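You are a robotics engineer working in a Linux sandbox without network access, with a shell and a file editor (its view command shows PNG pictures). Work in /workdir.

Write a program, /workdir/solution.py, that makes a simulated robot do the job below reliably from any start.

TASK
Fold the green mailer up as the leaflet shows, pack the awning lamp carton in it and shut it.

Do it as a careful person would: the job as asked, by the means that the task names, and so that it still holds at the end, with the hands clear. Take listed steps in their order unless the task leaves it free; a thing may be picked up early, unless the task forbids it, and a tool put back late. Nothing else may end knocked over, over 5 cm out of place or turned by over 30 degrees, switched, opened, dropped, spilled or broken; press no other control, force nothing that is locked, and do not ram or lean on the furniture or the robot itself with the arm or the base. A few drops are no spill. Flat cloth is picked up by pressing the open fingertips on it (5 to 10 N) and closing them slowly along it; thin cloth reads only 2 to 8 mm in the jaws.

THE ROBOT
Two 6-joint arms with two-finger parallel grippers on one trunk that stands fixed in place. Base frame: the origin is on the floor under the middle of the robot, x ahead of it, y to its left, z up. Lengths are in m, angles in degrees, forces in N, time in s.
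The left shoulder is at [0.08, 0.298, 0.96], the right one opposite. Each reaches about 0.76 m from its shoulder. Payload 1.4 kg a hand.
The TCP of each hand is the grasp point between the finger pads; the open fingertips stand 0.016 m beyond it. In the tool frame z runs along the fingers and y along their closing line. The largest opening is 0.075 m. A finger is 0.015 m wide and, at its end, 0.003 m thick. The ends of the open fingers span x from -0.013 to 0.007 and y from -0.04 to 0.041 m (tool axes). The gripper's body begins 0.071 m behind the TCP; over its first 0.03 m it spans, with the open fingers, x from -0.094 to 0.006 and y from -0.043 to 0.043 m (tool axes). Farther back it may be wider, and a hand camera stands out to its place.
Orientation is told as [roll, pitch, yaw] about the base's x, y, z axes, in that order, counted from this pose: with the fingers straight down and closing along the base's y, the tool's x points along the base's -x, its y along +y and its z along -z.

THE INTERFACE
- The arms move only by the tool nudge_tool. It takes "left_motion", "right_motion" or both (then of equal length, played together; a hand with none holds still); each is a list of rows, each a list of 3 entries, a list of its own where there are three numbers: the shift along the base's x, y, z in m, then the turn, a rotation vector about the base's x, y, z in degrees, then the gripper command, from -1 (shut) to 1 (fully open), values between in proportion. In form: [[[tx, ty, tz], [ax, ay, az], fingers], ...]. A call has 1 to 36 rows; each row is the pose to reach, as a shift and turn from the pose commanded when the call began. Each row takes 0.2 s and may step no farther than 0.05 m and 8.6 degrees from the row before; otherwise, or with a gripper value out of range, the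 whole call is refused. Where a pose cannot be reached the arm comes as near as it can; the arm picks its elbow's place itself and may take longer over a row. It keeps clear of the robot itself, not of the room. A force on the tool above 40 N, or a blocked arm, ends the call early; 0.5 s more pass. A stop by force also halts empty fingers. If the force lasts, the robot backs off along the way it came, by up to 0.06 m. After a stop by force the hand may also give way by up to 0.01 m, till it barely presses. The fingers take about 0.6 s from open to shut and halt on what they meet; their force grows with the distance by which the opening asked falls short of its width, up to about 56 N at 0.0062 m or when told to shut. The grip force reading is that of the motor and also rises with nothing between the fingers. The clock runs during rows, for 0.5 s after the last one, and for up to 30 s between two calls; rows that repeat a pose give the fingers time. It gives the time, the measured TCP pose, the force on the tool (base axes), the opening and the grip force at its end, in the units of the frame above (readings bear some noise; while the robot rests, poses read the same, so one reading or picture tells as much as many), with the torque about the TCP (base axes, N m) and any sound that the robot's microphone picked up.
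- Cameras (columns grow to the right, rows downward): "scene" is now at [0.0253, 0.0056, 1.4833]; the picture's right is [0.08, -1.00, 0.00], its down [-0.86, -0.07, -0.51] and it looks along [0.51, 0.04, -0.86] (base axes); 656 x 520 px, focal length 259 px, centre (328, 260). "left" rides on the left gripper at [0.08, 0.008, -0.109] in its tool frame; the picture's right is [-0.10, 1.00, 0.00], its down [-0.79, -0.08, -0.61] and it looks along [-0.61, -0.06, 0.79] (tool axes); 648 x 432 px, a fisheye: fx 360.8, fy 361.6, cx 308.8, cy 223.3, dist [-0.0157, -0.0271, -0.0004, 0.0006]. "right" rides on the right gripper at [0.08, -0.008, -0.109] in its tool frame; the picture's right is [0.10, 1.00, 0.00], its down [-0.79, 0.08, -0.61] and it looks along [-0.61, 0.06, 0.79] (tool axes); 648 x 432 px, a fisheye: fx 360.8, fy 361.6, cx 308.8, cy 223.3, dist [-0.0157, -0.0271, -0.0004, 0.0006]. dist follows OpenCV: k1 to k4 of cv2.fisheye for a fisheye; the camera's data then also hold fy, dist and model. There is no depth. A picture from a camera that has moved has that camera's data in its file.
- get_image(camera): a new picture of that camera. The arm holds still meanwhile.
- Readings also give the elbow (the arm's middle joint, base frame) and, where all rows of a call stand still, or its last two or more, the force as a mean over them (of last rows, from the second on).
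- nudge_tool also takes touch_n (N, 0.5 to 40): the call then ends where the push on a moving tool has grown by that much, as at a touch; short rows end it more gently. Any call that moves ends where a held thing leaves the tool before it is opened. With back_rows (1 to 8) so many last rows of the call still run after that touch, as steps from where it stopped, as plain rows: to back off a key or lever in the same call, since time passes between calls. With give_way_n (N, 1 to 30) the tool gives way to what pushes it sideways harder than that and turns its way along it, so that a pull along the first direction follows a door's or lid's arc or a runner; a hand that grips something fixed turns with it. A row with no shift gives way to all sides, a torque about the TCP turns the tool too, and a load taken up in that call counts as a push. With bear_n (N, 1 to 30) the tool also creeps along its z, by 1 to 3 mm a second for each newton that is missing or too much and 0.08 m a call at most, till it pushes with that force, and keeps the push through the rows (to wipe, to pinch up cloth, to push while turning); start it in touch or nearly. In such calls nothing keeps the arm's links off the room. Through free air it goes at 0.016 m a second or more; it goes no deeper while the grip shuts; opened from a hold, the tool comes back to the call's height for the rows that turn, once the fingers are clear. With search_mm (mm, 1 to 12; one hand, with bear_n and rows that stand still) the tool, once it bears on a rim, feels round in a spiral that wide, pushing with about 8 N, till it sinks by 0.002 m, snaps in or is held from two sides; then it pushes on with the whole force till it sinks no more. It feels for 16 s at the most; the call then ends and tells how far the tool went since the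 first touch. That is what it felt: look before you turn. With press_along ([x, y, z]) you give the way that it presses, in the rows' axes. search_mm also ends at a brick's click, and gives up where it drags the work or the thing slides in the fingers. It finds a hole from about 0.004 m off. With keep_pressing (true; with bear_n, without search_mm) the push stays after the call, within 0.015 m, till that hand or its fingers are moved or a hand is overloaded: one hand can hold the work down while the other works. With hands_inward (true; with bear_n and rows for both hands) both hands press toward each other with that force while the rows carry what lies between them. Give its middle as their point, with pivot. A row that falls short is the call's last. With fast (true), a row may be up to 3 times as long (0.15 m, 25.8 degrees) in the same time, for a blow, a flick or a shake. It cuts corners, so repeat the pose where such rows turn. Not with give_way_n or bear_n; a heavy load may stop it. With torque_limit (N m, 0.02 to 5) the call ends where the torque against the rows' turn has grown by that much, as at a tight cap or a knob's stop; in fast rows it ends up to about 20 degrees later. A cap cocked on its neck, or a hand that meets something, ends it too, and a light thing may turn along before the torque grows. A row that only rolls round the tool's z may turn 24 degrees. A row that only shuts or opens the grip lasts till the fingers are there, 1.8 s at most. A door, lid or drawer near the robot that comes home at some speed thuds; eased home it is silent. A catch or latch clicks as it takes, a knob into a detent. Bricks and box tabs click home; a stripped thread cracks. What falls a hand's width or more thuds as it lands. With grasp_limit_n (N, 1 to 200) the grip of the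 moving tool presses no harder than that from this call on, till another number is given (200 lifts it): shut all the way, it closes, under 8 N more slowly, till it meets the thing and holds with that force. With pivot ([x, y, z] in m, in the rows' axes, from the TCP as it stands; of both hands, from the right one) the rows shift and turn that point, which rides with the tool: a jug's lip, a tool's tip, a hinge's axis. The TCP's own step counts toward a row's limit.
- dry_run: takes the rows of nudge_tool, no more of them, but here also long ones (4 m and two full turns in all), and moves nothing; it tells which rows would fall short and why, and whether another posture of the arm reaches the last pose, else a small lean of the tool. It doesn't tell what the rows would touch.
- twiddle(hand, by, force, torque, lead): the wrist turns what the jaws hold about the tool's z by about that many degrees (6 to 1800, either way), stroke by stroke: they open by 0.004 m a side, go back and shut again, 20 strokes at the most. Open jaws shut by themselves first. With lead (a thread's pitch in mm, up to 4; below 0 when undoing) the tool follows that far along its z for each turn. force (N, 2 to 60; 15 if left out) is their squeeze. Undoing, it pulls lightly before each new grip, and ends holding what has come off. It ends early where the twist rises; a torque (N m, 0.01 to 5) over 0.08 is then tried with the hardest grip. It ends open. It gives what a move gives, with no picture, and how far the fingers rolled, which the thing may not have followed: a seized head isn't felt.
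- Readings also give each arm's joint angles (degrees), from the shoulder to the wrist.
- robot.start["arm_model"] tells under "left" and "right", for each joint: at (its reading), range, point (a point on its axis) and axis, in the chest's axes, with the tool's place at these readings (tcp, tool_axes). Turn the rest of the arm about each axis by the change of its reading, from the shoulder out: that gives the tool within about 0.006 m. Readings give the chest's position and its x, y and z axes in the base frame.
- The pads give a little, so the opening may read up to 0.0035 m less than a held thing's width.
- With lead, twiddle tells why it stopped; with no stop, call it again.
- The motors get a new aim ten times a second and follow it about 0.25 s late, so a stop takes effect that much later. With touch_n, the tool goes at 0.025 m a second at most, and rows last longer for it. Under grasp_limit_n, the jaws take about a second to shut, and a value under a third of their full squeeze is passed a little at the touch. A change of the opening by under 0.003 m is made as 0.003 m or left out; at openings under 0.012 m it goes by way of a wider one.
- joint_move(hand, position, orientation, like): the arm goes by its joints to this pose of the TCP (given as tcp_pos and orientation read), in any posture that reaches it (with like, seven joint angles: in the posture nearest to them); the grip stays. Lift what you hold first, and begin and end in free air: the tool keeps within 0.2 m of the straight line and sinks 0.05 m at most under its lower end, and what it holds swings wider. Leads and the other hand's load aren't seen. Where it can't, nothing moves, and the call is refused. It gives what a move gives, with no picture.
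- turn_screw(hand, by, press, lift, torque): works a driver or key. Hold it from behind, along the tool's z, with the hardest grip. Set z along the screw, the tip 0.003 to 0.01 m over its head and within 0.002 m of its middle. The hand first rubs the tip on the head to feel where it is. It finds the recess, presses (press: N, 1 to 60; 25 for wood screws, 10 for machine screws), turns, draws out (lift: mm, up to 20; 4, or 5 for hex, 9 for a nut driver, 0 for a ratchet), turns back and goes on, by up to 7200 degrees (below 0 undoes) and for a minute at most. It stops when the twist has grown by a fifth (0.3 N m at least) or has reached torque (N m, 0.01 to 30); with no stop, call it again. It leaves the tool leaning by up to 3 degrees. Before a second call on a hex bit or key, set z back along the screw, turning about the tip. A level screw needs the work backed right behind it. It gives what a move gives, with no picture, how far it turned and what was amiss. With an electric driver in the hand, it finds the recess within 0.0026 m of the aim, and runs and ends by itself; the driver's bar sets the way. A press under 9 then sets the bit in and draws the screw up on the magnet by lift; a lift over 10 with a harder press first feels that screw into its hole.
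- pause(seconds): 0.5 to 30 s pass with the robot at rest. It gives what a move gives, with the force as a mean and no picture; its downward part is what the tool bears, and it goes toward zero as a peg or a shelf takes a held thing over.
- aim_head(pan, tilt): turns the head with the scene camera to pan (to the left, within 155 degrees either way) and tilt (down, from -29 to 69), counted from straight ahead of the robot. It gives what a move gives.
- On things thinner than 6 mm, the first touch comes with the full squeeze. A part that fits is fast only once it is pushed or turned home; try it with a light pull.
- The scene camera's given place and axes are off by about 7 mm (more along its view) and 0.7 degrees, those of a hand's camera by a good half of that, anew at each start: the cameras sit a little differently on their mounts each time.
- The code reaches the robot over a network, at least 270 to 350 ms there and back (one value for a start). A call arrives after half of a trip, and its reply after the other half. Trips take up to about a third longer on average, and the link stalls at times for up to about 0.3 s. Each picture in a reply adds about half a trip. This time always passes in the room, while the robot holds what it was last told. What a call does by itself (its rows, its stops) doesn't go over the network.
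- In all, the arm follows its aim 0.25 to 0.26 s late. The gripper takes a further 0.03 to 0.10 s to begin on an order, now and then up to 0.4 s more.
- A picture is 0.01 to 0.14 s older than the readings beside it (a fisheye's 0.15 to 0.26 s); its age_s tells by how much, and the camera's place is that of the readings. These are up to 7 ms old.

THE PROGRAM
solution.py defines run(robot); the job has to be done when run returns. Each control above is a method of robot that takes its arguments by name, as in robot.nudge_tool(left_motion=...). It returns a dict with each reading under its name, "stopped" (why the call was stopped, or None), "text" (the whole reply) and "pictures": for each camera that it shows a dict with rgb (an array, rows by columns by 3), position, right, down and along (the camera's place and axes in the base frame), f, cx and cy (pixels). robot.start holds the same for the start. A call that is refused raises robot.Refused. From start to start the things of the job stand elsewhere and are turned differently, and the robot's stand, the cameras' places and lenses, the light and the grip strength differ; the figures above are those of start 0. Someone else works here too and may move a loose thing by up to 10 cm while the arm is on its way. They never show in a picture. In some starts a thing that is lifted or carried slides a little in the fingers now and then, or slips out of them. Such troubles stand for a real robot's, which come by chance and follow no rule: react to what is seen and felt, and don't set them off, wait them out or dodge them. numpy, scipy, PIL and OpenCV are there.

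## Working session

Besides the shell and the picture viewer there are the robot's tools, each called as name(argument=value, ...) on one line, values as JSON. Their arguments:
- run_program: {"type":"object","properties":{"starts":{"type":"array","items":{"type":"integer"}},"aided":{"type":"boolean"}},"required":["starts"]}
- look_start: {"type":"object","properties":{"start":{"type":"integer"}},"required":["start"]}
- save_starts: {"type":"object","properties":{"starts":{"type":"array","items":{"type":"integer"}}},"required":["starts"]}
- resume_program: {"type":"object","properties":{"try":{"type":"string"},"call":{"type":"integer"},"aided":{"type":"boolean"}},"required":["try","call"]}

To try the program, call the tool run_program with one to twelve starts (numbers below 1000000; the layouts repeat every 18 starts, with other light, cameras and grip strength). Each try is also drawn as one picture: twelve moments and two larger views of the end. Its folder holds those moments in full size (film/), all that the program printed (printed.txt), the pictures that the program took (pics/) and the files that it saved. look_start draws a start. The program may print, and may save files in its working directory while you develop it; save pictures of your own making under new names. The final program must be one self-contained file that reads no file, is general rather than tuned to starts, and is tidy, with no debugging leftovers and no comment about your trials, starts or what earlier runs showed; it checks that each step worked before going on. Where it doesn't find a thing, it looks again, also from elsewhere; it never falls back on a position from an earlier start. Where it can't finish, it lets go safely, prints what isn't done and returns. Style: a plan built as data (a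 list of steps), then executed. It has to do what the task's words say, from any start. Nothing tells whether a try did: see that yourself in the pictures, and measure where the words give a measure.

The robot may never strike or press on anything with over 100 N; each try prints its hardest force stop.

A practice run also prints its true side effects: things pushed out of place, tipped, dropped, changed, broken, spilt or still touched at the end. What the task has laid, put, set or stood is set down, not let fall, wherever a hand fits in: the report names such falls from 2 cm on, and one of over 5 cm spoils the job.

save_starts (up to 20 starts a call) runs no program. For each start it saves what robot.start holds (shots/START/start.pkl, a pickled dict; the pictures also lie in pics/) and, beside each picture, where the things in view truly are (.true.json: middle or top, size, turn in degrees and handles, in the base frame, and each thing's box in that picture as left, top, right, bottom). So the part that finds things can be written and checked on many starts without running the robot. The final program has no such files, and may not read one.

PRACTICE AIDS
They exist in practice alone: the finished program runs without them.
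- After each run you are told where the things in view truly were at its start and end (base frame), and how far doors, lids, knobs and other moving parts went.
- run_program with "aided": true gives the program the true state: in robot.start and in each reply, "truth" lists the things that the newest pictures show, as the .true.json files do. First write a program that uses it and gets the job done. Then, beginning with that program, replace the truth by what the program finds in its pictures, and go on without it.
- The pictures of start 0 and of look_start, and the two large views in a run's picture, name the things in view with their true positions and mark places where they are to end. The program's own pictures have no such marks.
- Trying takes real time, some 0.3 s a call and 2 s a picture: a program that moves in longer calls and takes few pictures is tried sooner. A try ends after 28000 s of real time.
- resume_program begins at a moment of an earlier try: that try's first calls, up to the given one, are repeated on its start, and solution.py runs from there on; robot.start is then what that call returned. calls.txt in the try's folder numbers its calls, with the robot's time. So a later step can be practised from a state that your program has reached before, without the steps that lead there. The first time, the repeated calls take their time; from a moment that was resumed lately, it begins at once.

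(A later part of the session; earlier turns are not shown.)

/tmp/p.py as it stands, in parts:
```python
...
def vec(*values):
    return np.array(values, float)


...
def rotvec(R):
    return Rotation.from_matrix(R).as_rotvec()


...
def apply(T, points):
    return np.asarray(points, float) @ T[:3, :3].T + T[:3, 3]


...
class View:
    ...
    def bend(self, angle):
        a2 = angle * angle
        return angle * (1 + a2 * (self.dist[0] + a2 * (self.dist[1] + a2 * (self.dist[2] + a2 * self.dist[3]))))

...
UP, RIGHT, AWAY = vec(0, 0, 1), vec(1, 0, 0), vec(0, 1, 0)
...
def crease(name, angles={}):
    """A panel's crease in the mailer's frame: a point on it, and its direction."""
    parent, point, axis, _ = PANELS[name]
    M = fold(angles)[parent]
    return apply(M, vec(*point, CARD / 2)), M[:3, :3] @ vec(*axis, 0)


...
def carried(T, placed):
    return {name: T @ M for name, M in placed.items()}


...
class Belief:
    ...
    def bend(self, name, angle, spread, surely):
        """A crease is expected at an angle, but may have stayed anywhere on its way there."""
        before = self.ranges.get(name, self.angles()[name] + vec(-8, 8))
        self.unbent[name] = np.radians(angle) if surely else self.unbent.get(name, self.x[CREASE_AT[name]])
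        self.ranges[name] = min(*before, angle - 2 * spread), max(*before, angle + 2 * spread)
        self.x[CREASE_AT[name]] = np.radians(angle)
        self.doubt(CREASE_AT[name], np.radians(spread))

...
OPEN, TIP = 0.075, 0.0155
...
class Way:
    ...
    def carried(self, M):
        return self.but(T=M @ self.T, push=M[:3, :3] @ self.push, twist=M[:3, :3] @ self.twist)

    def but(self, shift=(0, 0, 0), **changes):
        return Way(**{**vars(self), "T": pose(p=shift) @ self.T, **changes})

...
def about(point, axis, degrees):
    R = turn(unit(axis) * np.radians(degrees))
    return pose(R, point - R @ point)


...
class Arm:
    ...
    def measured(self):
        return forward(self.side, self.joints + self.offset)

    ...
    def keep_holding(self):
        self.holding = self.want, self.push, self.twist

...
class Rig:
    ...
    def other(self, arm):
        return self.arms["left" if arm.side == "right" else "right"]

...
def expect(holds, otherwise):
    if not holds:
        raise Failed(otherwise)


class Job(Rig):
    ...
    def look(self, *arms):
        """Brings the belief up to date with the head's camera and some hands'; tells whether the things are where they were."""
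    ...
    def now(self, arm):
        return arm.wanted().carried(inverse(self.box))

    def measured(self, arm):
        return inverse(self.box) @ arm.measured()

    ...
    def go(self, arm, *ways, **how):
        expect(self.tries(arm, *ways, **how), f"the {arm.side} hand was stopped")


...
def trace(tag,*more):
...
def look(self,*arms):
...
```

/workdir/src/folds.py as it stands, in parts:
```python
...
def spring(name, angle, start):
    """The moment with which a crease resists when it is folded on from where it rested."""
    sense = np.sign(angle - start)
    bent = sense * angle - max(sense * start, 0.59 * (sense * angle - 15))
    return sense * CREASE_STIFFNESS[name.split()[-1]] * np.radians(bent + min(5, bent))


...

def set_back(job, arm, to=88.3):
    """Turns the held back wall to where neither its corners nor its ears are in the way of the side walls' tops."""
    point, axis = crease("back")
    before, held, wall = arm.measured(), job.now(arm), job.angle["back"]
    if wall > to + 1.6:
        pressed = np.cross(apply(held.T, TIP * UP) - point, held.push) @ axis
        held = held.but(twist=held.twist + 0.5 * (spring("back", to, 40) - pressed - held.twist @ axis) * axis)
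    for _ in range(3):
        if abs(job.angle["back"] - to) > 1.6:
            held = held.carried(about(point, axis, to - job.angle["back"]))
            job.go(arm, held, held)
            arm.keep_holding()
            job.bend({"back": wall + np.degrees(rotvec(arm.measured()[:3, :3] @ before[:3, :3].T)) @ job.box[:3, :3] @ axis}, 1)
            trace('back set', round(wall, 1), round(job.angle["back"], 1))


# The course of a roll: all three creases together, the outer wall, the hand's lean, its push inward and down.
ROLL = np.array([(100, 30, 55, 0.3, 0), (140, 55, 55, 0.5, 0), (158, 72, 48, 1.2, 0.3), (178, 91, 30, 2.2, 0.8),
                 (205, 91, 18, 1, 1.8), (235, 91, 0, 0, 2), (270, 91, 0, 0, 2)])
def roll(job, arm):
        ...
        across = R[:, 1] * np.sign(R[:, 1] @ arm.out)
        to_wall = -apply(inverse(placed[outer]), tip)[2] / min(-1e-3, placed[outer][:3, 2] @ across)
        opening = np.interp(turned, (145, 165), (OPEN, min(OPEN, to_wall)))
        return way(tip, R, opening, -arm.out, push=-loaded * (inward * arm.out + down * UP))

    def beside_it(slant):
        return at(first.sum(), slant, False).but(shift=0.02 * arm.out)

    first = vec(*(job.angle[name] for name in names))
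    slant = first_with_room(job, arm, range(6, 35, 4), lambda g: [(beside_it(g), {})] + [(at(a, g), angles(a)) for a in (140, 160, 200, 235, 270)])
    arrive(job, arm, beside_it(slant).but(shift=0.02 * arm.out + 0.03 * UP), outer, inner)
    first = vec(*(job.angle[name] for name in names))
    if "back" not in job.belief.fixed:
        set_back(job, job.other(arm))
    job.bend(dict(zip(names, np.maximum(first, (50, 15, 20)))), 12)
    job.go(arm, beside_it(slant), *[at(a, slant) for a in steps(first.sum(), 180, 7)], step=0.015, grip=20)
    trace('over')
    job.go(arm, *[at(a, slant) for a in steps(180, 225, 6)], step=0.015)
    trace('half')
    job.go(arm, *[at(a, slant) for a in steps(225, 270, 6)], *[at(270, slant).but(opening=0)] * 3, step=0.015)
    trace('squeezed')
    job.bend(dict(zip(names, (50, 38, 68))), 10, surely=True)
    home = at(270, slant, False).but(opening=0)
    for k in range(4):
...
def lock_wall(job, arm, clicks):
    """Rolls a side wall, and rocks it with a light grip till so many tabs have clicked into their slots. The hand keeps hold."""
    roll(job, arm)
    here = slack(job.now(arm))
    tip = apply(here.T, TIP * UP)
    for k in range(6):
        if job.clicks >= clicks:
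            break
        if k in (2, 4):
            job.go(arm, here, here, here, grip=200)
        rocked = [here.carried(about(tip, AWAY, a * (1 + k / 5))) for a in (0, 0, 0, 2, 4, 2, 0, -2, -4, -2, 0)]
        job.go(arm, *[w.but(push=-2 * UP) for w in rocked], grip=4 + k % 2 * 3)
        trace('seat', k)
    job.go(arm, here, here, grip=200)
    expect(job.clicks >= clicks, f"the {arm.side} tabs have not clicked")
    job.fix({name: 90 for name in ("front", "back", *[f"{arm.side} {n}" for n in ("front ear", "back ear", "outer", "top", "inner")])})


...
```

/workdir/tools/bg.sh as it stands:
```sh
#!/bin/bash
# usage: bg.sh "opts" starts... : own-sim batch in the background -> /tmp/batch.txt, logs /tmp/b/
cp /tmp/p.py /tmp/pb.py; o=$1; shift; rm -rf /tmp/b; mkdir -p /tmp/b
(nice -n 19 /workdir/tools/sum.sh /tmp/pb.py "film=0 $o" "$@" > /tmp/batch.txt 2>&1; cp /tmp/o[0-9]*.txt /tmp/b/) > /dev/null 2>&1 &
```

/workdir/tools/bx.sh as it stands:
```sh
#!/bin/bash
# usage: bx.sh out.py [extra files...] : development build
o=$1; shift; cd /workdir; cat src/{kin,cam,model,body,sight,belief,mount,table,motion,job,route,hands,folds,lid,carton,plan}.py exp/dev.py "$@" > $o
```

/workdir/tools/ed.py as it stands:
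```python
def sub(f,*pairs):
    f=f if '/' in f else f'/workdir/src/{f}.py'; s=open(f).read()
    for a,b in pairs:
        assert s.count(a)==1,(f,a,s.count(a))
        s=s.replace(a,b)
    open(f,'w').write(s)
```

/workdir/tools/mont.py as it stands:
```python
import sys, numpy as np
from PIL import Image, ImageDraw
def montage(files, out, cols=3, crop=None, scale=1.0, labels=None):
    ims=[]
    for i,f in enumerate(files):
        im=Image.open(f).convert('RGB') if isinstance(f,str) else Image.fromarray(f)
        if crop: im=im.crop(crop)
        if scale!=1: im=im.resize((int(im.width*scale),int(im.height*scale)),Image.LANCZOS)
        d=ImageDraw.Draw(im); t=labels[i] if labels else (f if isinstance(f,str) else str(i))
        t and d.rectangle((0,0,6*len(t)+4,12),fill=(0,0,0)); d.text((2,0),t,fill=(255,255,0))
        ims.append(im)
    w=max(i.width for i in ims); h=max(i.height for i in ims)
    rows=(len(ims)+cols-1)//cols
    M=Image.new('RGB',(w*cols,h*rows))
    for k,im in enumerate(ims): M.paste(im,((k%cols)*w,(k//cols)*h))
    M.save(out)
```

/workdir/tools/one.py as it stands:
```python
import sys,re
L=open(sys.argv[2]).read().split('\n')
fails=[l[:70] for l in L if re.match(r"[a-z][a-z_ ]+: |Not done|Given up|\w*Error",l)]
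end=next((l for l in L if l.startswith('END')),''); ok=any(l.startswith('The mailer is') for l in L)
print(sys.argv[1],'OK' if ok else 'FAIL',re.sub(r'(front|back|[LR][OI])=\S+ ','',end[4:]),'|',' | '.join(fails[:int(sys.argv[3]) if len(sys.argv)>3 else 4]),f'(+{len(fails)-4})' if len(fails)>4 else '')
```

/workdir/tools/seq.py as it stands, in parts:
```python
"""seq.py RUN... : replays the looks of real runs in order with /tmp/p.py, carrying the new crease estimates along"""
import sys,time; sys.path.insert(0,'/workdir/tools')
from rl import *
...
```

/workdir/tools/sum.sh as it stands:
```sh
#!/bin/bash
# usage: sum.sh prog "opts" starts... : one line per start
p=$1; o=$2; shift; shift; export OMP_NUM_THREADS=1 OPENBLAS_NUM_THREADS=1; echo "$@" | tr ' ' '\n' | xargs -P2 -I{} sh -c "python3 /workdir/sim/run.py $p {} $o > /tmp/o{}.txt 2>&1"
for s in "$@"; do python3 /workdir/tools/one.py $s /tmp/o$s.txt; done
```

```bash
cd /workdir; cat /tmp/s1.txt; python3 - <<'E'
import sys; sys.path.insert(0,'/workdir/tools')
from ed import sub
s=open('src/folds.py').read()
a=s.index('def set_back'); b=s.index('# The course of a roll')
new='''def set_back(job, arm, to=88.3):
    """Turns the held back wall to where neither its corners nor its ears are in the way of the side walls' tops."""
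    point, axis = crease("back")
    for k in range(3):
        before, held, wall = arm.measured(), job.now(arm), job.angle["back"]
        if abs(wall - to) < 1.6 + 0.5 * k:
            return
        if wall > to and k == 0:
            pressed = np.cross(apply(held.T, TIP * UP) - point, held.push) @ axis
            held = held.but(twist=held.twist + 0.5 * (spring("back", to, 40) - pressed - held.twist @ axis) * axis)
        job.go(arm, *[held.carried(about(point, axis, to - wall))] * 2)
        arm.keep_holding()
        job.bend({"back": wall + np.degrees(rotvec(arm.measured()[:3, :3] @ before[:3, :3].T)) @ job.box[:3, :3] @ axis}, 1)
        trace('back set', round(wall, 1), round(job.angle["back"], 1))
        job.look(job.other(arm))


'''
open('src/folds.py','w').write(s[:a]+new+s[b:])
sub('src/folds.py',('''    first = vec(*(job.angle[name] for name in names))
    if "back" not in job.belief.fixed:
        set_back(job, job.other(arm))
''','''    if "back" not in job.belief.fixed:
        set_back(job, job.other(arm))
    first = vec(*(job.angle[name] for name in names))
'''))
E
sleep 60; cat /tmp/s1.txt; for s in 0 10 15; do grep -E "upright|back set|let go|over|half|squeezed|click|look .* r " /tmp/o$s.txt | tail -n 16 | cut -c1-200; echo; done
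```

```text
0 OK lid=-2 flap=2 LW=-4 RW=-4 carton [337,239,16] 30 568s |  
8 OK lid=-2 flap=-1 LW=-3 RW=-3 carton [252,349,16] 134 573s |  
10 OK lid=-2 flap=-3 LW=3 RW=2 carton [323,25,16] 88 628s | lock_wall: something has been moved 
15 OK lid=-2 flap=2 LW=-4 RW=-4 carton [227,381,16] -155 570s |  
    look 236 r [469,138,468,138] box[-1,-4]+0 carton[-4,0]-0 r[-1,1,0] RT:-0/4 RI:27/20 
  upright 6.0 [266] 504s @394,170,-90 l[-106,32,26]w2 r[53,-68,40]w2 front=88
  let go [267] 506s @392,170,-91 l[-106,32,26]w2 r[68,-68,117]w30 front=81 lid=2 RFE=85
    look 268 r [331,240,349,249] box[0,-4]+0 carton[-3,1]-0 r[-2,1,-1] front:73/81 LFE:95/88 LT:-1/4 
  back set 92.3 87.2 [271] 515s @389,169,-90 l[-107,31,26]w2 r[243,-2,92]w75 back=88 LFE=88 LO=44 RBE=85
  over [272] 520s @382,174,-91 l[-106,29,22]w2 r[86,-3,71]w58 front=78 back=92 RFE=92 RBE=90 RO=90 RT=28 RI=47 RW=-3
  half [273] 522s @382,174,-91 l[-106,28,22]w2 r[88,-3,48]w43 RT=47 RI=74
   TEXT 274 click, click
  squeezed [274] 525s @383,173,-91 l[-106,29,22]w2 r[105,-2,34]w9 front=84 RT=90 RI=90
    look 275 r [367,226,367,226] box[-1,-4]+0 carton[-5,0]-0 r[-1,1,-1] front:90/84 LT:-1/4 
  let go [278] 530s @386,176,-91 l[-105,-6,92]w30 r[105,-1,34]w9 back=84 lid=-6
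  over [282] 540s @391,173,-91 l[-85,-6,68]w58 r[106,-1,34]w9 flap=3 LFE=92 LBE=92 LO=91 LT=31 LI=49
  half [283] 542s @391,172,-92 l[-88,-6,46]w44 r[105,-1,34]w9 LT=49 LI=75
   TEXT 284 click, click
  squeezed [284] 546s @390,171,-92 l[-105,-6,26]w9 r[105,-1,34]w9 front=90 back=89 LT=90 LI=90
  let go [288] 550s @389,173,-92 l[-102,-33,99]w30 r[105,-1,34]w9 lid=4

  upright 6.3 [304] 557s @396,179,-89 l[-106,30,25]w2 r[55,-68,41]w2 front=87 LO=37
  upright 1.0 [305] 558s @396,180,-89 l[-106,30,25]w2 r[55,-68,41]w2 flap=3
  let go [306] 560s @393,181,-90 l[-106,30,25]w2 r[75,-65,117]w30 front=83
    look 307 r [374,220,395,220,395,220] box[0,-4]+0 carton[-2,2]-1 r[-2,-2,-1] front:76/81 LFE:88/83 
  back set 92.2 87.3 [310] 569s @388,180,-89 l[-107,30,25]w2 r[246,-12,86]w75 back=89 lid=1 LFE=82 LO=44 RFE=85
  over [311] 574s @382,184,-91 l[-106,28,22]w2 r[85,-2,71]w58 front=80 back=92 lid=-3 RFE=91 RO=90 RT=27 RI=47 RW=-4
  half [312] 576s @382,185,-91 l[-106,28,22]w2 r[88,-2,50]w43 flap=-0 RT=46 RI=72
   TEXT 313 click, click
  squeezed [313] 579s @382,186,-91 l[-106,28,23]w2 r[105,-1,40]w9 front=84 RT=90 RI=90
    look 314 r [194,119,194,119] box[0,-3]+0 carton[-2,2]-0 r[-1,0,-1] front:90/84 
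  let go [317] 584s @385,193,-90 tilt(1, 2) l[-100,-8,91]w30 r[104,0,41]w8 back=83 lid=1
  over [327] 600s @386,193,-89 tilt(1, 1) l[-85,-14,66]w58 r[106,-1,41]w9 LFE=90 LBE=91 LO=90 LT=31 LI=51 RW=5
  half [328] 602s @387,195,-90 l[-92,-15,38]w43 r[105,-1,42]w7 LO=85 LT=52 LI=81
   TEXT 329 click, click
  squeezed [329] 606s @388,195,-90 l[-105,-16,18]w9 r[106,-1,42]w9 front=90 back=89 lid=-5 LO=89 LT=91 LI=91
  let go [333] 610s @391,196,-90 tilt(1, 2) l[-106,-30,96]w30 r[106,-1,43]w9 

  upright 6.1 [269] 505s @395,171,-89 l[-107,33,28]w2 r[55,-68,40]w2 front=87 lid=0
  upright 1.0 [270] 506s @396,171,-88 l[-107,33,28]w2 r[56,-67,40]w2 
  let go [271] 508s @394,171,-89 l[-106,33,28]w2 r[71,-66,118]w30 front=81
    look 272 r [460,217,485,227,485,222] box[1,-2]+0 carton[2,5]-1 r[-2,1,0] front:73/80 LFE:102/93 LO:41/32 LT:0/15 RBE:81/89 RT:1/12 RI:32/25 
  back set 91.7 87.4 [275] 517s @388,169,-90 l[-107,33,29]w2 r[253,1,86]w75 back=88 LO=34 RFE=86
  over [276] 522s @386,172,-89 l[-107,32,27]w2 r[85,-10,65]w58 front=78 back=90 LFE=92 RFE=92 RO=90 RT=30 RI=51
  half [277] 524s @386,173,-90 l[-106,31,26]w2 r[89,-8,40]w43 lid=-3 LO=30 LI=24 RT=49 RI=80
   TEXT 278 click, click
  squeezed [278] 527s @385,173,-90 l[-106,31,26]w2 r[105,-6,30]w9 front=84 RT=90 RI=90
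    look 279 r [366,268,365,269] box[1,-3]+0 carton[3,3]-0 r[0,0,0] front:90/83 LO:38/30 LT:0/15 
  let go [282] 531s @389,177,-90 l[-104,-9,94]w30 r[105,-6,30]w9 back=84
  over [286] 542s @394,174,-90 l[-85,-10,66]w58 r[105,-5,29]w8 lid=-6 LBE=93 LO=91 LT=33 LI=49 RW=-4
  half [287] 544s @395,172,-91 l[-88,-10,45]w44 r[105,-5,29]w8 LFE=94 LT=50 LI=75
   TEXT 288 click, click
  squeezed [288] 547s @397,173,-91 l[-105,-9,25]w9 r[105,-5,29]w9 front=89 back=90 LFE=90 LBE=90 LT=90 LI=90
  let go [292] 551s @398,173,-90 l[-103,-34,99]w30 r[105,-5,29]w8 
```

```bash
cd /workdir; grep -n -B6 -A8 "something has" /tmp/o10.txt | cut -c1-220; tools/bx.sh /tmp/p.py; tools/sum.sh /tmp/p.py "film=0 frm=8 upto=9 recover=1" 0 8;  for s in 0 8; do grep -E "upright|back set|let go|over|half|squeezed|click|look .* r " /tmp/o$s.txt | tail -n 12 | cut -c1-200; echo; done
```

```text
84-== unpinch l [316] 581s @382,185,-91  
85-  let go [317] 584s @385,193,-90 tilt(1, 2) l[-100,-8,91]w30 r[104,0,41]w8 back=83 lid=1
86-STAGE 9 roll the near side wall in
87-== lock_wall l [317] 584s @385,193,-90 tilt(1, 2)  
88-      option 8 0.001
89-    look 318 l [118,154,167,121,167,117,204,96] box[-2,-1]-2 carton[11,0]+2 l[-2,-10,-9] front:90/84 back:90/82 lid:-11/4 flap:2/-2 LI:13/20 MOVED
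90:lock_wall: something has been moved
91-    look 321 l [239,100,239,101,242,128] box[1,-2]-1 carton[10,2]+1 l[-2,-11,-9] front:90/84 back:90/81 lid:-12/4 flap:3/-3 LBE:84/89 LI:14/20 RW:-10/2 
92-== lock_wall l [323] 591s @387,203,-90 tilt(3, 5)  lid=4 flap=-3 LW=2 RW=2
93-    look 324 l [224,112,225,113] box[1,-1]-2 carton[10,-2]+1 l[-7,-9,-6] front:90/84 back:90/81 lid:-13/4 flap:4/-4 LBE:84/89 LI:14/20 LW:-1/4 RW:-12/4 
94-  over [327] 600s @386,193,-89 tilt(1, 1) l[-85,-14,66]w58 r[106,-1,41]w9 LFE=90 LBE=91 LO=90 LT=31 LI=51 RW=5
95-  half [328] 602s @387,195,-90 l[-92,-15,38]w43 r[105,-1,42]w7 LO=85 LT=52 LI=81
96-   TEXT 329 click, click
97-  squeezed [329] 606s @388,195,-90 l[-105,-16,18]w9 r[106,-1,42]w9 front=90 back=89 lid=-5 LO=89 LT=91 LI=91
98-    look 330 l [207,108,207,114] box[-1,-4]-0 carton[-1,-4]-1 l[0,0,-1] lid:-10/-6 flap:5/-4 LW:-1/4 
0 OK lid=-3 flap=1 LW=-2 RW=-1 carton [322,236,16] 29 538s |  
8 OK lid=-0 flap=2 LW=-2 RW=-0 carton [243,342,16] 136 542s |  
  upright 6.1 [266] 504s @394,170,-90 l[-106,30,24]w2 r[52,-68,40]w2 front=87
  let go [267] 506s @391,169,-91 l[-106,29,24]w2 r[67,-67,117]w30 front=82 LO=42 RBE=88
    look 268 r [324,221,344,221] box[-1,-4]-0 carton[-3,3]-0 r[-2,3,0] front:73/80 LFE:94/88 LT:-1/4 
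  back set 92.0 87.1 [271] 515s @389,167,-89 l[-107,28,24]w2 r[243,-5,92]w75 LFE=87 LO=44 RFE=83 RBE=86
    look 271 r [367,221,367,219] box[-1,-3]+0 carton[-1,0]-0 r[-1,2,0] front:73/80 LFE:94/87 LO:44/39 LT:-1/4 
  over [274] 521s @386,167,-89 l[-108,28,23]w2 r[85,-8,67]w58 front=79 lid=4 LO=41 RFE=92 RBE=90 RO=90 RT=30 RI=50
  half [275] 523s @385,169,-90 l[-107,28,23]w2 r[89,-6,44]w43 RT=49 RI=76
   TEXT 276 click, click
  squeezed [276] 526s @385,170,-90 l[-107,27,23]w2 r[105,-4,30]w9 front=84 lid=2 RT=90 RI=90
    look 277 r [379,194,379,194] box[0,-4]+0 carton[-6,-1]-0 r[-1,1,-1] front:90/84 LT:-1/5 
  let go [280] 531s @388,173,-88 tilt(1, 1) l[-106,-7,92]w30 r[105,-4,30]w9 back=84 LO=40

  upright 5.9 [271] 507s @396,219,-83 l[-116,32,24]w2 r[38,-68,40]w2 front=88 lid=5
  let go [272] 509s @393,217,-84 l[-116,32,24]w2 r[53,-66,118]w30 front=82 lid=1 LT=18 LI=31
    look 273 r [404,217,431,222] box[1,-1]+0 carton[-2,6]+1 r[-2,1,0] front:69/82 LFE:99/94 LBE:80/75 LO:18/0 LT:1/17 LI:36/31 RFE:87/91 RBE:83/90 RT:1/17 RI:43/31 
  back set 90.6 87.4 [276] 518s @384,220,-88 l[-113,33,26]w2 r[253,19,87]w75 back=88 LBE=76 LO=15
    look 276 r [439,220,439,220] box[1,0]+0 carton[-3,7]+1 r[-2,1,-1] front:71/82 LFE:99/94 LO:20/15 LT:1/17 LI:36/31 RFE:87/91 RT:1/17 RI:44/31 
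  over [279] 524s @377,225,-91 l[-112,32,26]w2 r[85,-6,65]w58 lid=4 LFE=93 LBE=80 RFE=90 RO=90 RT=30 RI=51
  half [280] 526s @376,225,-91 l[-111,32,25]w2 r[91,-4,38]w43 RO=87 RT=53 RI=81
   TEXT 281 click, click
  squeezed [281] 530s @378,224,-90 l[-112,32,25]w2 r[105,-3,23]w9 RO=90 RT=91 RI=90
    look 282 r [385,224,385,224] box[1,-1]+0 carton[-4,7]+0 r[-1,0,-1] front:90/84 LO:18/2 LT:1/18 LI:35/31 
  let go [285] 534s @379,224,-89 l[-121,-6,88]w30 r[105,-3,23]w8 back=84 lid=-4 LBE=85 LO=12
```

```bash
cd /workdir; python3 - <<'E'
import sys; sys.path.insert(0,'/workdir/tools')
from ed import sub
sub('src/folds.py',('''    job.go(arm, here, here, grip=200)
    expect(job.clicks >= clicks, f"the {arm.side} tabs have not clicked")
''','''    job.go(arm, here, here, here.but(push=-2 * UP), grip=200)
    expect(job.clicks >= clicks, f"the {arm.side} tabs have not clicked")
    arm.keep_holding()
'''))
E
ls -d runs/04* runs/03[5-9]* | head -40; cat exp/dev.py
```

```text
runs/035_start25
runs/036_start108
runs/036_start109
runs/036_start110
runs/036_start111
runs/036_start112
runs/036_start113
runs/036_start114
runs/036_start115
runs/036_start116
runs/037_start117
runs/037_start118
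runs/037_start119
runs/037_start120
runs/037_start121
runs/037_start122
runs/037_start123
runs/037_start124
runs/037_start125
runs/038_start25
runs/039_start25
runs/040_start25
runs/041_start25
runs/042_start0
runs/042_start1
runs/042_start10
runs/042_start13
runs/042_start15
runs/042_start2
runs/042_start3
runs/042_start4
runs/042_start5
runs/042_start6
runs/042_start7
runs/042_start8


# ---- development wrapper
import sys,pickle,time,zlib,base64,traceback
np.set_printoptions(precision=4, suppress=True, linewidth=170)
_out=open('log.txt','w'); _print=print
def print(*a): _out.write(' '.join(map(str,a))+'\n'); _out.flush()
SIM=globals().get('SIM')
SHORT={'front wall':'front','back wall':'back','lid':'lid','tuck flap':'flap'}
for _s in SIDES:
    SHORT.update({_s+' front ear':_s+' front ear',_s+' back ear':_s+' back ear',_s+' outer wall':_s+' outer',_s+' wall top':_s+' top',_s+' inner wall':_s+' inner',_s+' lid wing':_s+' wing'})
ABBR={n:''.join(w[0] for w in n.split()).upper() if ' ' in n else n for n in PANELS}
class D:
    job=None; calls=0; box=None; carton=None; angles={}; tilt=(0,0); shown={}; log=[]; states={}; looks=[]; t=0; planned=None; plan=None; when={}; t0=time.time(); counts=[]; ctilt=0; stage=None
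def observe(r):
    D.t=r.get('time_s',D.t)
    for t in r.get('truth') or []:
        n=t['name'][13:]
        if t['name']=='green mailer': D.box=pose(rz(np.radians(t['yaw'])),[t['centre'][0],t['centre'][1],0.74]); D.tilt=(t['tilt'],round(t['centre'][2]*1e3-741.5))
        elif n in SHORT: D.angles[SHORT[n]]=t['now']; D.when[SHORT[n]]=D.calls
        elif 'carton' in t['name']: D.carton=pose(rz(np.radians(t['yaw'])),t['centre']); D.ctilt=t['tilt']
class Spy:
    def __init__(self,robot): self._r=robot; self.Refused=robot.Refused; self.start=robot.start; observe(robot.start)
    def __getattr__(self,name):
        def call(**kw):
            if D.t>globals().get('LIMIT',1500): raise KeyError('too long')
            r=getattr(self._r,name)(**kw); D.calls+=1; observe(r)
            extra=[l for l in r['text'].split('\n') if l.strip() and not l.startswith(('left_','right_','chest','head','time_s','stops so far','left joints','right joints'))]
            if extra and not r.get('pictures'): print('   TEXT',D.calls,' '.join(extra).replace('out of reach, approached as far as the arm can','SHORT').replace('; the commanded pose is now the measured one','')[:230])
            if not SIM: D.log.append(dict(call=D.calls,name=name,kw=kw,r={k:v for k,v in r.items() if k!='pictures'},want={s:(a.want,a.offset,a.push) for s,a in D.job.arms.items()}))
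            return r
        return call
def mm(v): return str((np.asarray(v)*1e3).round().astype(int).tolist()).replace(' ','')
def where(T): return f'{T[0,3]*1e3:.0f},{T[1,3]*1e3:.0f},{bearing(T):.0f}'
def trace(tag,*more):
    job=D.job; B=job.box if D.box is None else D.box; angles=D.angles or job.angle
    def tip(a): return apply(inverse(B)@(SIM.body(a.side+'T') if SIM else a.measured()),vec(0,0,TIP))
    text=' '.join(map(str,(tag,*more)))
    if tag=='option' and any(f.name=='carton_move' for f in traceback.extract_stack()): return
    if tag in('option','travel spare','plan','aside','packing'): return print('     ',text)
    print(('' if tag=='==' else '  ')+f"{text} [{D.calls}] {D.t:.0f}s @{where(B)}"+(f' tilt{D.tilt}' if D.tilt[0] or abs(D.tilt[1])>1 else ''),
          '' if tag=='==' else ' '.join(f"{s[0]}{mm(tip(a))}w{a.opening*1e3:.0f}" for s,a in job.arms.items() if tip(a)[2]<0.12 or a.opening<0.07),
          ' '.join(f'{ABBR[k]}={v:.0f}' for k,v in angles.items() if abs(v-D.shown.get(k,0))>2.5))
    if SIM and SIM.P.get('contacts'): print('      ',' '.join(f'{a}|{b}:{f:.1f}' for (a,b),f in sorted(SIM.contacts().items(),key=lambda x:-x[1])[:12] if f>0.4 and 'carton' not in a).replace('left','L').replace('right','R'))
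    D.shown={k:v if abs(v-D.shown.get(k,0))>2.5 else D.shown.get(k,0) for k,v in angles.items()}
    if SIM and SIM.P.get('film'): SIM.film.append((text[:28],SIM.shot(**SIM.P.get('view',{}))))
    if not SIM and tag in globals().get('PICS',()): [job.robot.get_image(camera=c) for c in ('scene','left','right')]
def freeze(job):
    return pickle.dumps(dict(arms={s:vars(a) for s,a in job.arms.items()},belief=vars(job.belief),mounts=job.mounts,places=job.places,clicks=job.clicks,calls=D.calls))
def thaw(job,st):
    st=pickle.loads(st)
    for s,a in job.arms.items(): vars(a).update(st['arms'][s])
    vars(job.belief).update(st['belief']); job.mounts,job.places,job.clicks,D.calls=st['mounts'],st['places'],st['clicks'],st['calls']; job.recall()
_init,_look,_absorb,_do_step,_make_plan,_survey,_run,_find=Job.__init__,Job.look,Belief.absorb,do_step,make_plan,survey,run,Job.find_again
def init(self,robot): D.job=self; _init(self,robot)
def absorb(self,view): n=_absorb(self,view); D.counts.append(n); return n
def look(self,*arms):
    D.counts=[]; before=freeze(self); c0=D.calls
    if SIM and SIM.P.get('blind'):
        self.pause(0.2); b=self.belief; b.ranges={}; b.unbent={}; b.x[:3]=*D.box[:2,3],np.radians(bearing(D.box)); b.x[3:6]=*D.carton[:2,3],np.radians(bearing(D.carton))
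        for n,k in CREASE_AT.items():
            if n not in b.fixed: b.x[k]=np.radians(D.angles[n])
        for a in arms: b.x[JOINTS_AT[a.side][0]]=solve(a.side,pose(p=SIM.rng.normal(0,SIM.P.get('err',0),3))@SIM.body(a.side+'T'))[0]-a.joints
        self.recall(); return True
    ok=_look(self,*arms); text=''
    D.looks.append(dict(call=c0,before=before,after=freeze(self),sides=[a.side for a in arms],box=D.box,carton=D.carton,angles=dict(D.angles),when=dict(D.when)))
    if D.box is not None:
        E=inverse(D.box)@self.box; text=f'box{mm(E[:2,3])}{bearing(E):+.0f} '
        if self.belief.carton_on_table and D.carton is not None: E=inverse(inverse(D.box)@D.carton)@inverse(self.box)@self.carton; text+=f'carton{mm(E[:2,3])}{(bearing(E)+90)%180-90:+.0f} '
        if SIM: text+=' '.join(a.side[0]+mm(apply(inverse(self.box)@a.measured(),TIP*UP)-apply(inverse(D.box)@SIM.body(a.side+'T'),TIP*UP)) for a in arms)+' '
        text+=' '.join(f'{ABBR[n]}:{self.angle[n]:.0f}/{v:.0f}' for n,v in D.angles.items() if abs(self.angle[n]-v)>4 and D.when[n]>c0)
    else: text=f'@{where(self.box)}'
    print('    look',c0,''.join(a.side[0] for a in arms),str(D.counts).replace(' ',''),text,'' if ok else 'MOVED'); return ok
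Job.__init__,Job.look,Belief.absorb=init,look,absorb
def survey(job):
    if 'STATE' not in globals(): return _survey(job)
    S=pickle.loads(zlib.decompress(base64.b85decode(STATE))); job.table=Table.__new__(Table); vars(job.table).update(S['table']); thaw(job,S['planned']); D.resume=S
def make_plan(job):
    D.planned=freeze(job); D.plan=_make_plan(job); D.index={id(s):(i,k) for i,(_,st) in enumerate(D.plan) for k,s in enumerate(st)}; D.full=list(D.plan); D.skip=None
    if 'STATE' in globals():
        i,k=globals().get('AT') or D.resume['at']; thaw(job,D.resume['state']); D.skip=[id(s) for s in D.plan[i][1][:k]]; del D.plan[:i]
    if SIM and 'upto' in SIM.P: D.plan[:]=[s for s in D.plan if D.full.index(s)<SIM.P['upto']]
    return D.plan
def do_step(job,step):
    if D.skip and id(step)==D.skip[0]: return D.skip.pop(0)
    i=D.full.index(D.plan[0]); k=[id(s) for s in D.full[i][1]].index(id(step)); first=all(at!=(i,k) for at,_ in D.states.values()); D.states.setdefault(D.calls,((i,k),freeze(job)))
    if k==0 and first and i!=D.stage: print('STAGE',i,D.plan[0][0])
    if SIM and k==0 and i!=D.stage and SIM.P.get('frm')!=i: pickle.dump(dict(world=SIM.snapshot(),table=vars(job.table),planned=D.planned,state=freeze(job),at=(i,0)),open(f'/tmp/snap/{SIM.number}_{i}.pkl','wb'))
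    D.stage=i
    return _do_step(job,step)
_recover=recover
def recover(job):
    trace('RECOVER'); D.recovered=getattr(D,'recovered',0)+1
    if D.recovered>(SIM.P.get('recover',9) if SIM else globals().get('RECOVERIES',4)): raise KeyError('too many failures')
    _recover(job)
def run(robot):
    if 'STATE' in globals(): globals()['fit_mount']=lambda *a: None; robot.start['pictures']={s:None for s in SIDES}; _V=View; globals()['View']=lambda p,*a: p and _V(p,*a)
    try: _run(Spy(robot))
    except Exception: print(traceback.format_exc()[-900:])
    job=D.job; B=job.box if D.box is None else D.box
    if D.carton is not None: print('END',' '.join(f'{ABBR[k]}={v:.0f}' for k,v in D.angles.items() if 'ear' not in k and 'top' not in k),'carton',mm((inverse(B)@D.carton)[:3,3]),round(bearing(inverse(B)@D.carton)),f'{D.t:.0f}s')
    if not SIM: pickle.dump(dict(log=D.log,states=D.states,looks=D.looks,planned=D.planned,table=job.table and vars(job.table)),open('log.pkl','wb')); print('real',round(time.time()-D.t0),'cpu',round(time.process_time()))
    return job
def why(job,arm,w,placed):
    other=job.other(arm); q,told=postures_of(job,arm,w); c=balls(arm.side,q,w.opening); r=BALL_RADIUS-WORKING; P=apply(inverse(job.box),c)
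    near=min((float((MAILER.clearance({n:M},P)-r).min()),ABBR[n],int((MAILER.clearance({n:M},P)-r).argmin())) for n,M in placed.items())
    return dict(q=np.degrees(told).round().astype(int).tolist(),body=round(body_clearance(arm.side,balls(arm.side,told,w.opening))*1e3),arm=round(arm_clearance(c,balls(other.side,other.joints+other.offset,other.opening))*1e3),leaf=round((job.table.from_leaflet(c)-BALL_RADIUS).min()*1e3),card=(round(near[0]*1e3),*near[1:]))
```

```bash
cd /workdir; tools/bx.sh /tmp/p.py; tools/sum.sh /tmp/p.py "film=0 frm=8 upto=11 recover=1" 10 3; grep -E "tilt" /tmp/o10.txt | head -5 | cut -c1-200;  printf "RECOVERIES=3; LIMIT=1250; PICS=('lowered','entered','shut')\n" > /tmp/cfg.py; tools/bx.sh solution.py /tmp/cfg.py
```

```text
10 OK lid=0 flap=-2 LW=103 RW=-3 carton [345,-201,16] 62 692s |  
3 OK lid=-0 flap=-0 LW=105 RW=-3 carton [340,-212,16] 19 723s |  
  stands (90, np.float64(87.11535659387681), 48) [303] 556s @397,177,-90 tilt(1, 1) l[-107,30,27]w2 r[55,-72,40]w2 back=91 LO=30
== set_front r [303] 556s @397,177,-90 tilt(1, 1)  
  let go [329] 605s @393,187,-91 tilt(1, 1) l[-104,-37,99]w30 r[106,6,43]w9 
== press_top l [329] 605s @393,187,-91 tilt(1, 1)  
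== stand_by l [335] 614s @390,190,-92 tilt(1, 1)  lid=-1
```

```bash
cd /workdir; rm -rf /tmp/w/src043; cp -r src /tmp/w/src043; tools/bg.sh "recover=3" 0 1 2 3 4 5 6 7 8 9 10 11 12 13 14 15 16 17; echo started
```

```text
started
```

run_program(starts=[126,127,129,130,131,134,135,136,137,138,141,143], aided=true)

```text
start 126: the program ran to its end; ended at 1040 s after 470 calls; force stops 0; side effects: none; picture: runs/043_start126/film.png
truly, at the start (base frame, m): green mailer middle [0.394, 0.272, 0.741], turned -82.0 degrees; awning lamp carton middle [0.582, -0.269, 0.756], turned -59.0 degrees; green mailer inside top [0.398, 0.273, 0.743], turned -82.0 degrees; green mailer front wall middle [0.297, 0.259, 0.741], turned to 0.0 degrees (shut 90.0, open 0.0); green mailer left front ear middle [0.279, 0.393, 0.741], turned to -0.0 degrees (shut 90.0, open 0.0); green mailer left outer wall middle [0.374, 0.411, 0.741], turned to 0.0 degrees (shut 90.0, open 0.0); green mailer left wall top middle [0.37, 0.445, 0.741], turned to 0.0 degrees (shut 90.0, open 0.0); green mailer back wall middle [0.491, 0.286, 0.741], turned to -0.0 degrees (shut 90.0, open 0.0); green mailer right front ear middle [0.316, 0.125, 0.741], turned to -0.0 degrees (shut 90.0, open 0.0); green mailer left inner wall middle [0.365, 0.479, 0.741], turned to 0.0 degrees (shut 90.0, open 0.0); green mailer left back ear middle [0.471, 0.419, 0.741], turned to 0.0 degrees (shut 90.0, open 0.0); green mailer right outer wall middle [0.413, 0.134, 0.741], turned to 0.0 degrees (shut 90.0, open 0.0); green mailer right wall top middle [0.418, 0.099, 0.741], turned to 0.0 degrees (shut 90.0, open 0.0); green mailer right back ear middle [0.508, 0.152, 0.741], turned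 to 0.0 degrees (shut 90.0, open 0.0); drill bit middle [0.515, -0.16, 0.743], turned -7.0 degrees; green mailer right inner wall middle [0.422, 0.065, 0.741], turned to 0.0 degrees (shut 90.0, open 0.0)
truly, at the end (base frame, m): green mailer middle [0.344, 0.162, 0.741], turned -107.0 degrees; green mailer left wall top middle [0.375, 0.262, 0.804], turned to 93.6 degrees (shut 90.0, open 0.0); green mailer left outer wall middle [0.376, 0.266, 0.773], turned to 89.6 degrees (shut 90.0, open 0.0); green mailer left inner wall middle [0.374, 0.259, 0.773], turned to 85.8 degrees (shut 90.0, open 0.0); green mailer left lid wing middle [0.371, 0.249, 0.779], turned to 103.0 degrees (shut 90.0, open 0.0); green mailer front wall middle [0.28, 0.182, 0.773], turned to 89.4 degrees (shut 90.0, open 0.0); green mailer tuck flap middle [0.283, 0.181, 0.772], turned to 88.1 degrees (shut 90.0, open 0.0); green mailer lid middle [0.345, 0.162, 0.802], turned to 91.4 degrees (shut 90.0, open 0.0)
truly, parts that move: green mailer front wall turns from 90 (shut) to 0 (open) degrees: 0 at the start, 0 to 146.8 on the way, 89.4 at the end; green mailer left front ear turns from 90 (shut) to 0 (open) degrees: -0 at the start, -27.9 to 172 on the way, 89.6 at the end; green mailer left outer wall turns from 90 (shut) to 0 (open) degrees: 0 at the start, -0.1 to 95.1 on the way, 89.6 at the end; green mailer left wall top turns from 90 (shut) to 0 (open) degrees: 0 at the start, -1.5 to 97.5 on the way, 93.6 at the end; green mailer back wall turns from 90 (shut) to 0 (open) degrees: -0 at the start, -0.5 to 91.2 on the way, 90.6 at the end; green mailer right front ear turns from 90 (shut) to 0 (open) degrees: -0 at the start, -27.9 to 172 on the way, 89.6 at the end; green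 mailer left inner wall turns from 90 (shut) to 0 (open) degrees: 0 at the start, 0 to 109 on the way, 85.8 at the end; green mailer left back ear turns from 90 (shut) to 0 (open) degrees: 0 at the start, 0 to 172 on the way, 89.6 at the end

start 127: the program ran to its end; ended at 558 s after 264 calls; force stops 0; side effects: none; picture: runs/043_start127/film.png
truly, at the start (base frame, m): green mailer middle [0.399, -0.088, 0.741], turned -133.0 degrees; awning lamp carton middle [0.488, -0.597, 0.756], turned 157.0 degrees; green mailer inside top [0.402, -0.09, 0.743], turned -133.0 degrees; drill bit middle [0.322, -0.407, 0.743], turned -52.0 degrees; green mailer left front ear middle [0.419, 0.077, 0.741], turned to -0.0 degrees (shut 90.0, open 0.0); green mailer left inner wall middle [0.54, 0.066, 0.741], turned to 0.0 degrees (shut 90.0, open 0.0); green mailer left wall top middle [0.517, 0.041, 0.741], turned to 0.0 degrees (shut 90.0, open 0.0); green mailer front wall middle [0.327, -0.021, 0.741], turned to 0.0 degrees (shut 90.0, open 0.0); green mailer right inner wall middle [0.257, -0.242, 0.741], turned to 0.0 degrees (shut 90.0, open 0.0); green mailer left outer wall middle [0.493, 0.015, 0.741], turned to 0.0 degrees (shut 90.0, open 0.0)
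truly, at the end (base frame, m): green mailer middle [0.495, -0.159, 0.742], turned -102.0 degrees; awning lamp carton middle [0.488, -0.597, 0.756], turned 157.0 degrees; green mailer inside top [0.499, -0.16, 0.743], turned -102.0 degrees; drill bit middle [0.322, -0.407, 0.743], turned -52.0 degrees; green mailer right inner wall middle [0.45, -0.362, 0.753], turned to 17.6 degrees (shut 90.0, open 0.0); green mailer right front ear middle [0.374, -0.271, 0.754], turned to -1.0 degrees (shut 90.0, open 0.0); green mailer right wall top middle [0.457, -0.33, 0.742], turned to 1.1 degrees (shut 90.0, open 0.0); green mailer right outer wall middle [0.465, -0.296, 0.742], turned to 0.6 degrees (shut 90.0, open 0.0); green mailer right back ear middle [0.546, -0.279, 0.783], turned to 88.9 degrees (shut 90.0, open 0.0)
truly, parts that move: green mailer left front ear turns from 90 (shut) to 0 (open) degrees: -0 at the start, -0.5 to 0.5 on the way, 0.5 at the end; green mailer left inner wall turns from 90 (shut) to 0 (open) degrees: 0 at the start, 0 to 35.3 on the way, 11.9 at the end; green mailer left wall top turns from 90 (shut) to 0 (open) degrees: 0 at the start, -0.2 to 5.7 on the way, -0.2 at the end; green mailer front wall turns from 90 (shut) to 0 (open) degrees: 0 at the start, 0 to 58.6 on the way, 25.2 at the end; green mailer right inner wall turns from 90 (shut) to 0 (open) degrees: 0 at the start, 0 to 35.8 on the way, 17.6 at the end; green mailer left outer wall turns from 90 (shut) to 0 (open) degrees: 0 at the start, 0 to 4.7 on the way, 0.5 at the end; green mailer right back ear turns from 90 (shut) to 0 (open) degrees: 0 at the start, 0 to 172 on the way, 88.9 at the end; green mailer right wall top turns from 90 (shut) to 0 (open) degrees: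 0 at the start, -0.2 to 11.2 on the way, 1.1 at the end

start 129: the program ran to its end; ended at 1063 s after 499 calls; force stops 1, the hardest at 40 N; side effects: none; picture: runs/043_start129/film.png
truly, at the start (base frame, m): green mailer middle [0.388, 0.231, 0.741], turned -101.0 degrees; awning lamp carton middle [0.63, -0.025, 0.756], turned -13.0 degrees; green mailer inside top [0.392, 0.23, 0.743], turned -101.0 degrees; green mailer front wall middle [0.292, 0.249, 0.741], turned to 0.0 degrees (shut 90.0, open 0.0); green mailer left front ear middle [0.318, 0.381, 0.741], turned to -0.0 degrees (shut 90.0, open 0.0); green mailer right front ear middle [0.268, 0.116, 0.741], turned to -0.0 degrees (shut 90.0, open 0.0); green mailer left outer wall middle [0.414, 0.369, 0.741], turned to 0.0 degrees (shut 90.0, open 0.0); green mailer left wall top middle [0.42, 0.403, 0.741], turned to 0.0 degrees (shut 90.0, open 0.0); green mailer right outer wall middle [0.362, 0.093, 0.741], turned to 0.0 degrees (shut 90.0, open 0.0); green mailer back wall middle [0.484, 0.213, 0.741], turned to -0.0 degrees (shut 90.0, open 0.0); green mailer left inner wall middle [0.426, 0.437, 0.741], turned to 0.0 degrees (shut 90.0, open 0.0); green mailer right wall top middle [0.356, 0.059, 0.741], turned to 0.0 degrees (shut 90.0, open 0.0); green mailer left back ear middle [0.508, 0.346, 0.741], turned to 0.0 degrees (shut 90.0, open 0.0); green mailer right inner wall middle [0.349, 0.025, 0.741], turned to 0.0 degrees (shut 90.0, open 0.0); green mailer right back ear middle [0.458, 0.081, 0.741], turned to 0.0 degrees (shut 90.0, open 0.0); green mailer lid middle [0.579, 0.195, 0.741], turned to -0.0 degrees (shut 90.0, open 0.0)
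truly, at the end (base frame, m): green mailer left wall top middle [0.401, 0.241, 0.805], turned to 89.0 degrees (shut 90.0, open 0.0); green mailer left outer wall middle [0.402, 0.244, 0.773], turned to 89.6 degrees (shut 90.0, open 0.0); green mailer left inner wall middle [0.399, 0.238, 0.774], turned to 90.4 degrees (shut 90.0, open 0.0); green mailer left lid wing middle [0.395, 0.229, 0.779], turned to 103.0 degrees (shut 90.0, open 0.0); green mailer front wall middle [0.297, 0.173, 0.773], turned to 89.4 degrees (shut 90.0, open 0.0); green mailer tuck flap middle [0.299, 0.172, 0.772], turned to 88.0 degrees (shut 90.0, open 0.0); green mailer lid middle [0.358, 0.145, 0.802], turned to 91.5 degrees (shut 90.0, open 0.0)
truly, parts that move: green mailer front wall turns from 90 (shut) to 0 (open) degrees: 0 at the start, 0 to 150.7 on the way, 89.4 at the end; green mailer left front ear turns from 90 (shut) to 0 (open) degrees: -0 at the start, -43.9 to 172 on the way, 89.6 at the end; green mailer right front ear turns from 90 (shut) to 0 (open) degrees: -0 at the start, -43.9 to 172 on the way, 89.6 at the end; green mailer left outer wall turns from 90 (shut) to 0 (open) degrees: 0 at the start, 0 to 97.1 on the way, 89.6 at the end; green mailer left wall top turns from 90 (shut) to 0 (open) degrees: 0 at the start, -0.2 to 98.2 on the way, 89 at the end; green mailer right outer wall turns from 90 (shut) to 0 (open) degrees: 0 at the start, 0 to 94.1 on the way, 89.6 at the end; green mailer back wall turns from 90 (shut) to 0 (open) degrees: -0 at the start, -0.1 to 91.2 on the way, 90.6 at the end; green mailer left inner wall turns from 90 (shut) to 0 (open) degrees: 0 at the start, 0 to 108.7 on the way, 90.4 at the end

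start 130: the program ran to its end; ended at 1010 s after 470 calls; force stops 1, the hardest at 40 N; side effects: none; picture: runs/043_start130/film.png
truly, at the start (base frame, m): green mailer middle [0.422, 0.079, 0.741], turned -110.0 degrees; awning lamp carton middle [0.738, -0.245, 0.756], turned -81.0 degrees; green mailer inside top [0.426, 0.078, 0.743], turned -110.0 degrees; green mailer front wall middle [0.33, 0.112, 0.741], turned to 0.0 degrees (shut 90.0, open 0.0); green mailer left front ear middle [0.376, 0.239, 0.741], turned to -0.0 degrees (shut 90.0, open 0.0); green mailer left outer wall middle [0.469, 0.211, 0.741], turned to 0.0 degrees (shut 90.0, open 0.0); green mailer left wall top middle [0.481, 0.244, 0.741], turned to 0.0 degrees (shut 90.0, open 0.0); green mailer left inner wall middle [0.492, 0.276, 0.741], turned to 0.0 degrees (shut 90.0, open 0.0); green mailer right front ear middle [0.286, -0.016, 0.741], turned to -0.0 degrees (shut 90.0, open 0.0); green mailer back wall middle [0.515, 0.046, 0.741], turned to -0.0 degrees (shut 90.0, open 0.0); green mailer left back ear middle [0.559, 0.174, 0.741], turned to 0.0 degrees (shut 90.0, open 0.0); green mailer right outer wall middle [0.376, -0.053, 0.741], turned to 0.0 degrees (shut 90.0, open 0.0); green mailer right wall top middle [0.364, -0.086, 0.741], turned to 0.0 degrees (shut 90.0, open 0.0); green mailer right back ear middle [0.468, -0.08, 0.741], turned to 0.0 degrees (shut 90.0, open 0.0); green mailer right inner wall middle [0.352, -0.118, 0.741], turned to 0.0 degrees (shut 90.0, open 0.0); green mailer lid middle [0.606, 0.014, 0.741], turned to -0.0 degrees (shut 90.0, open 0.0)
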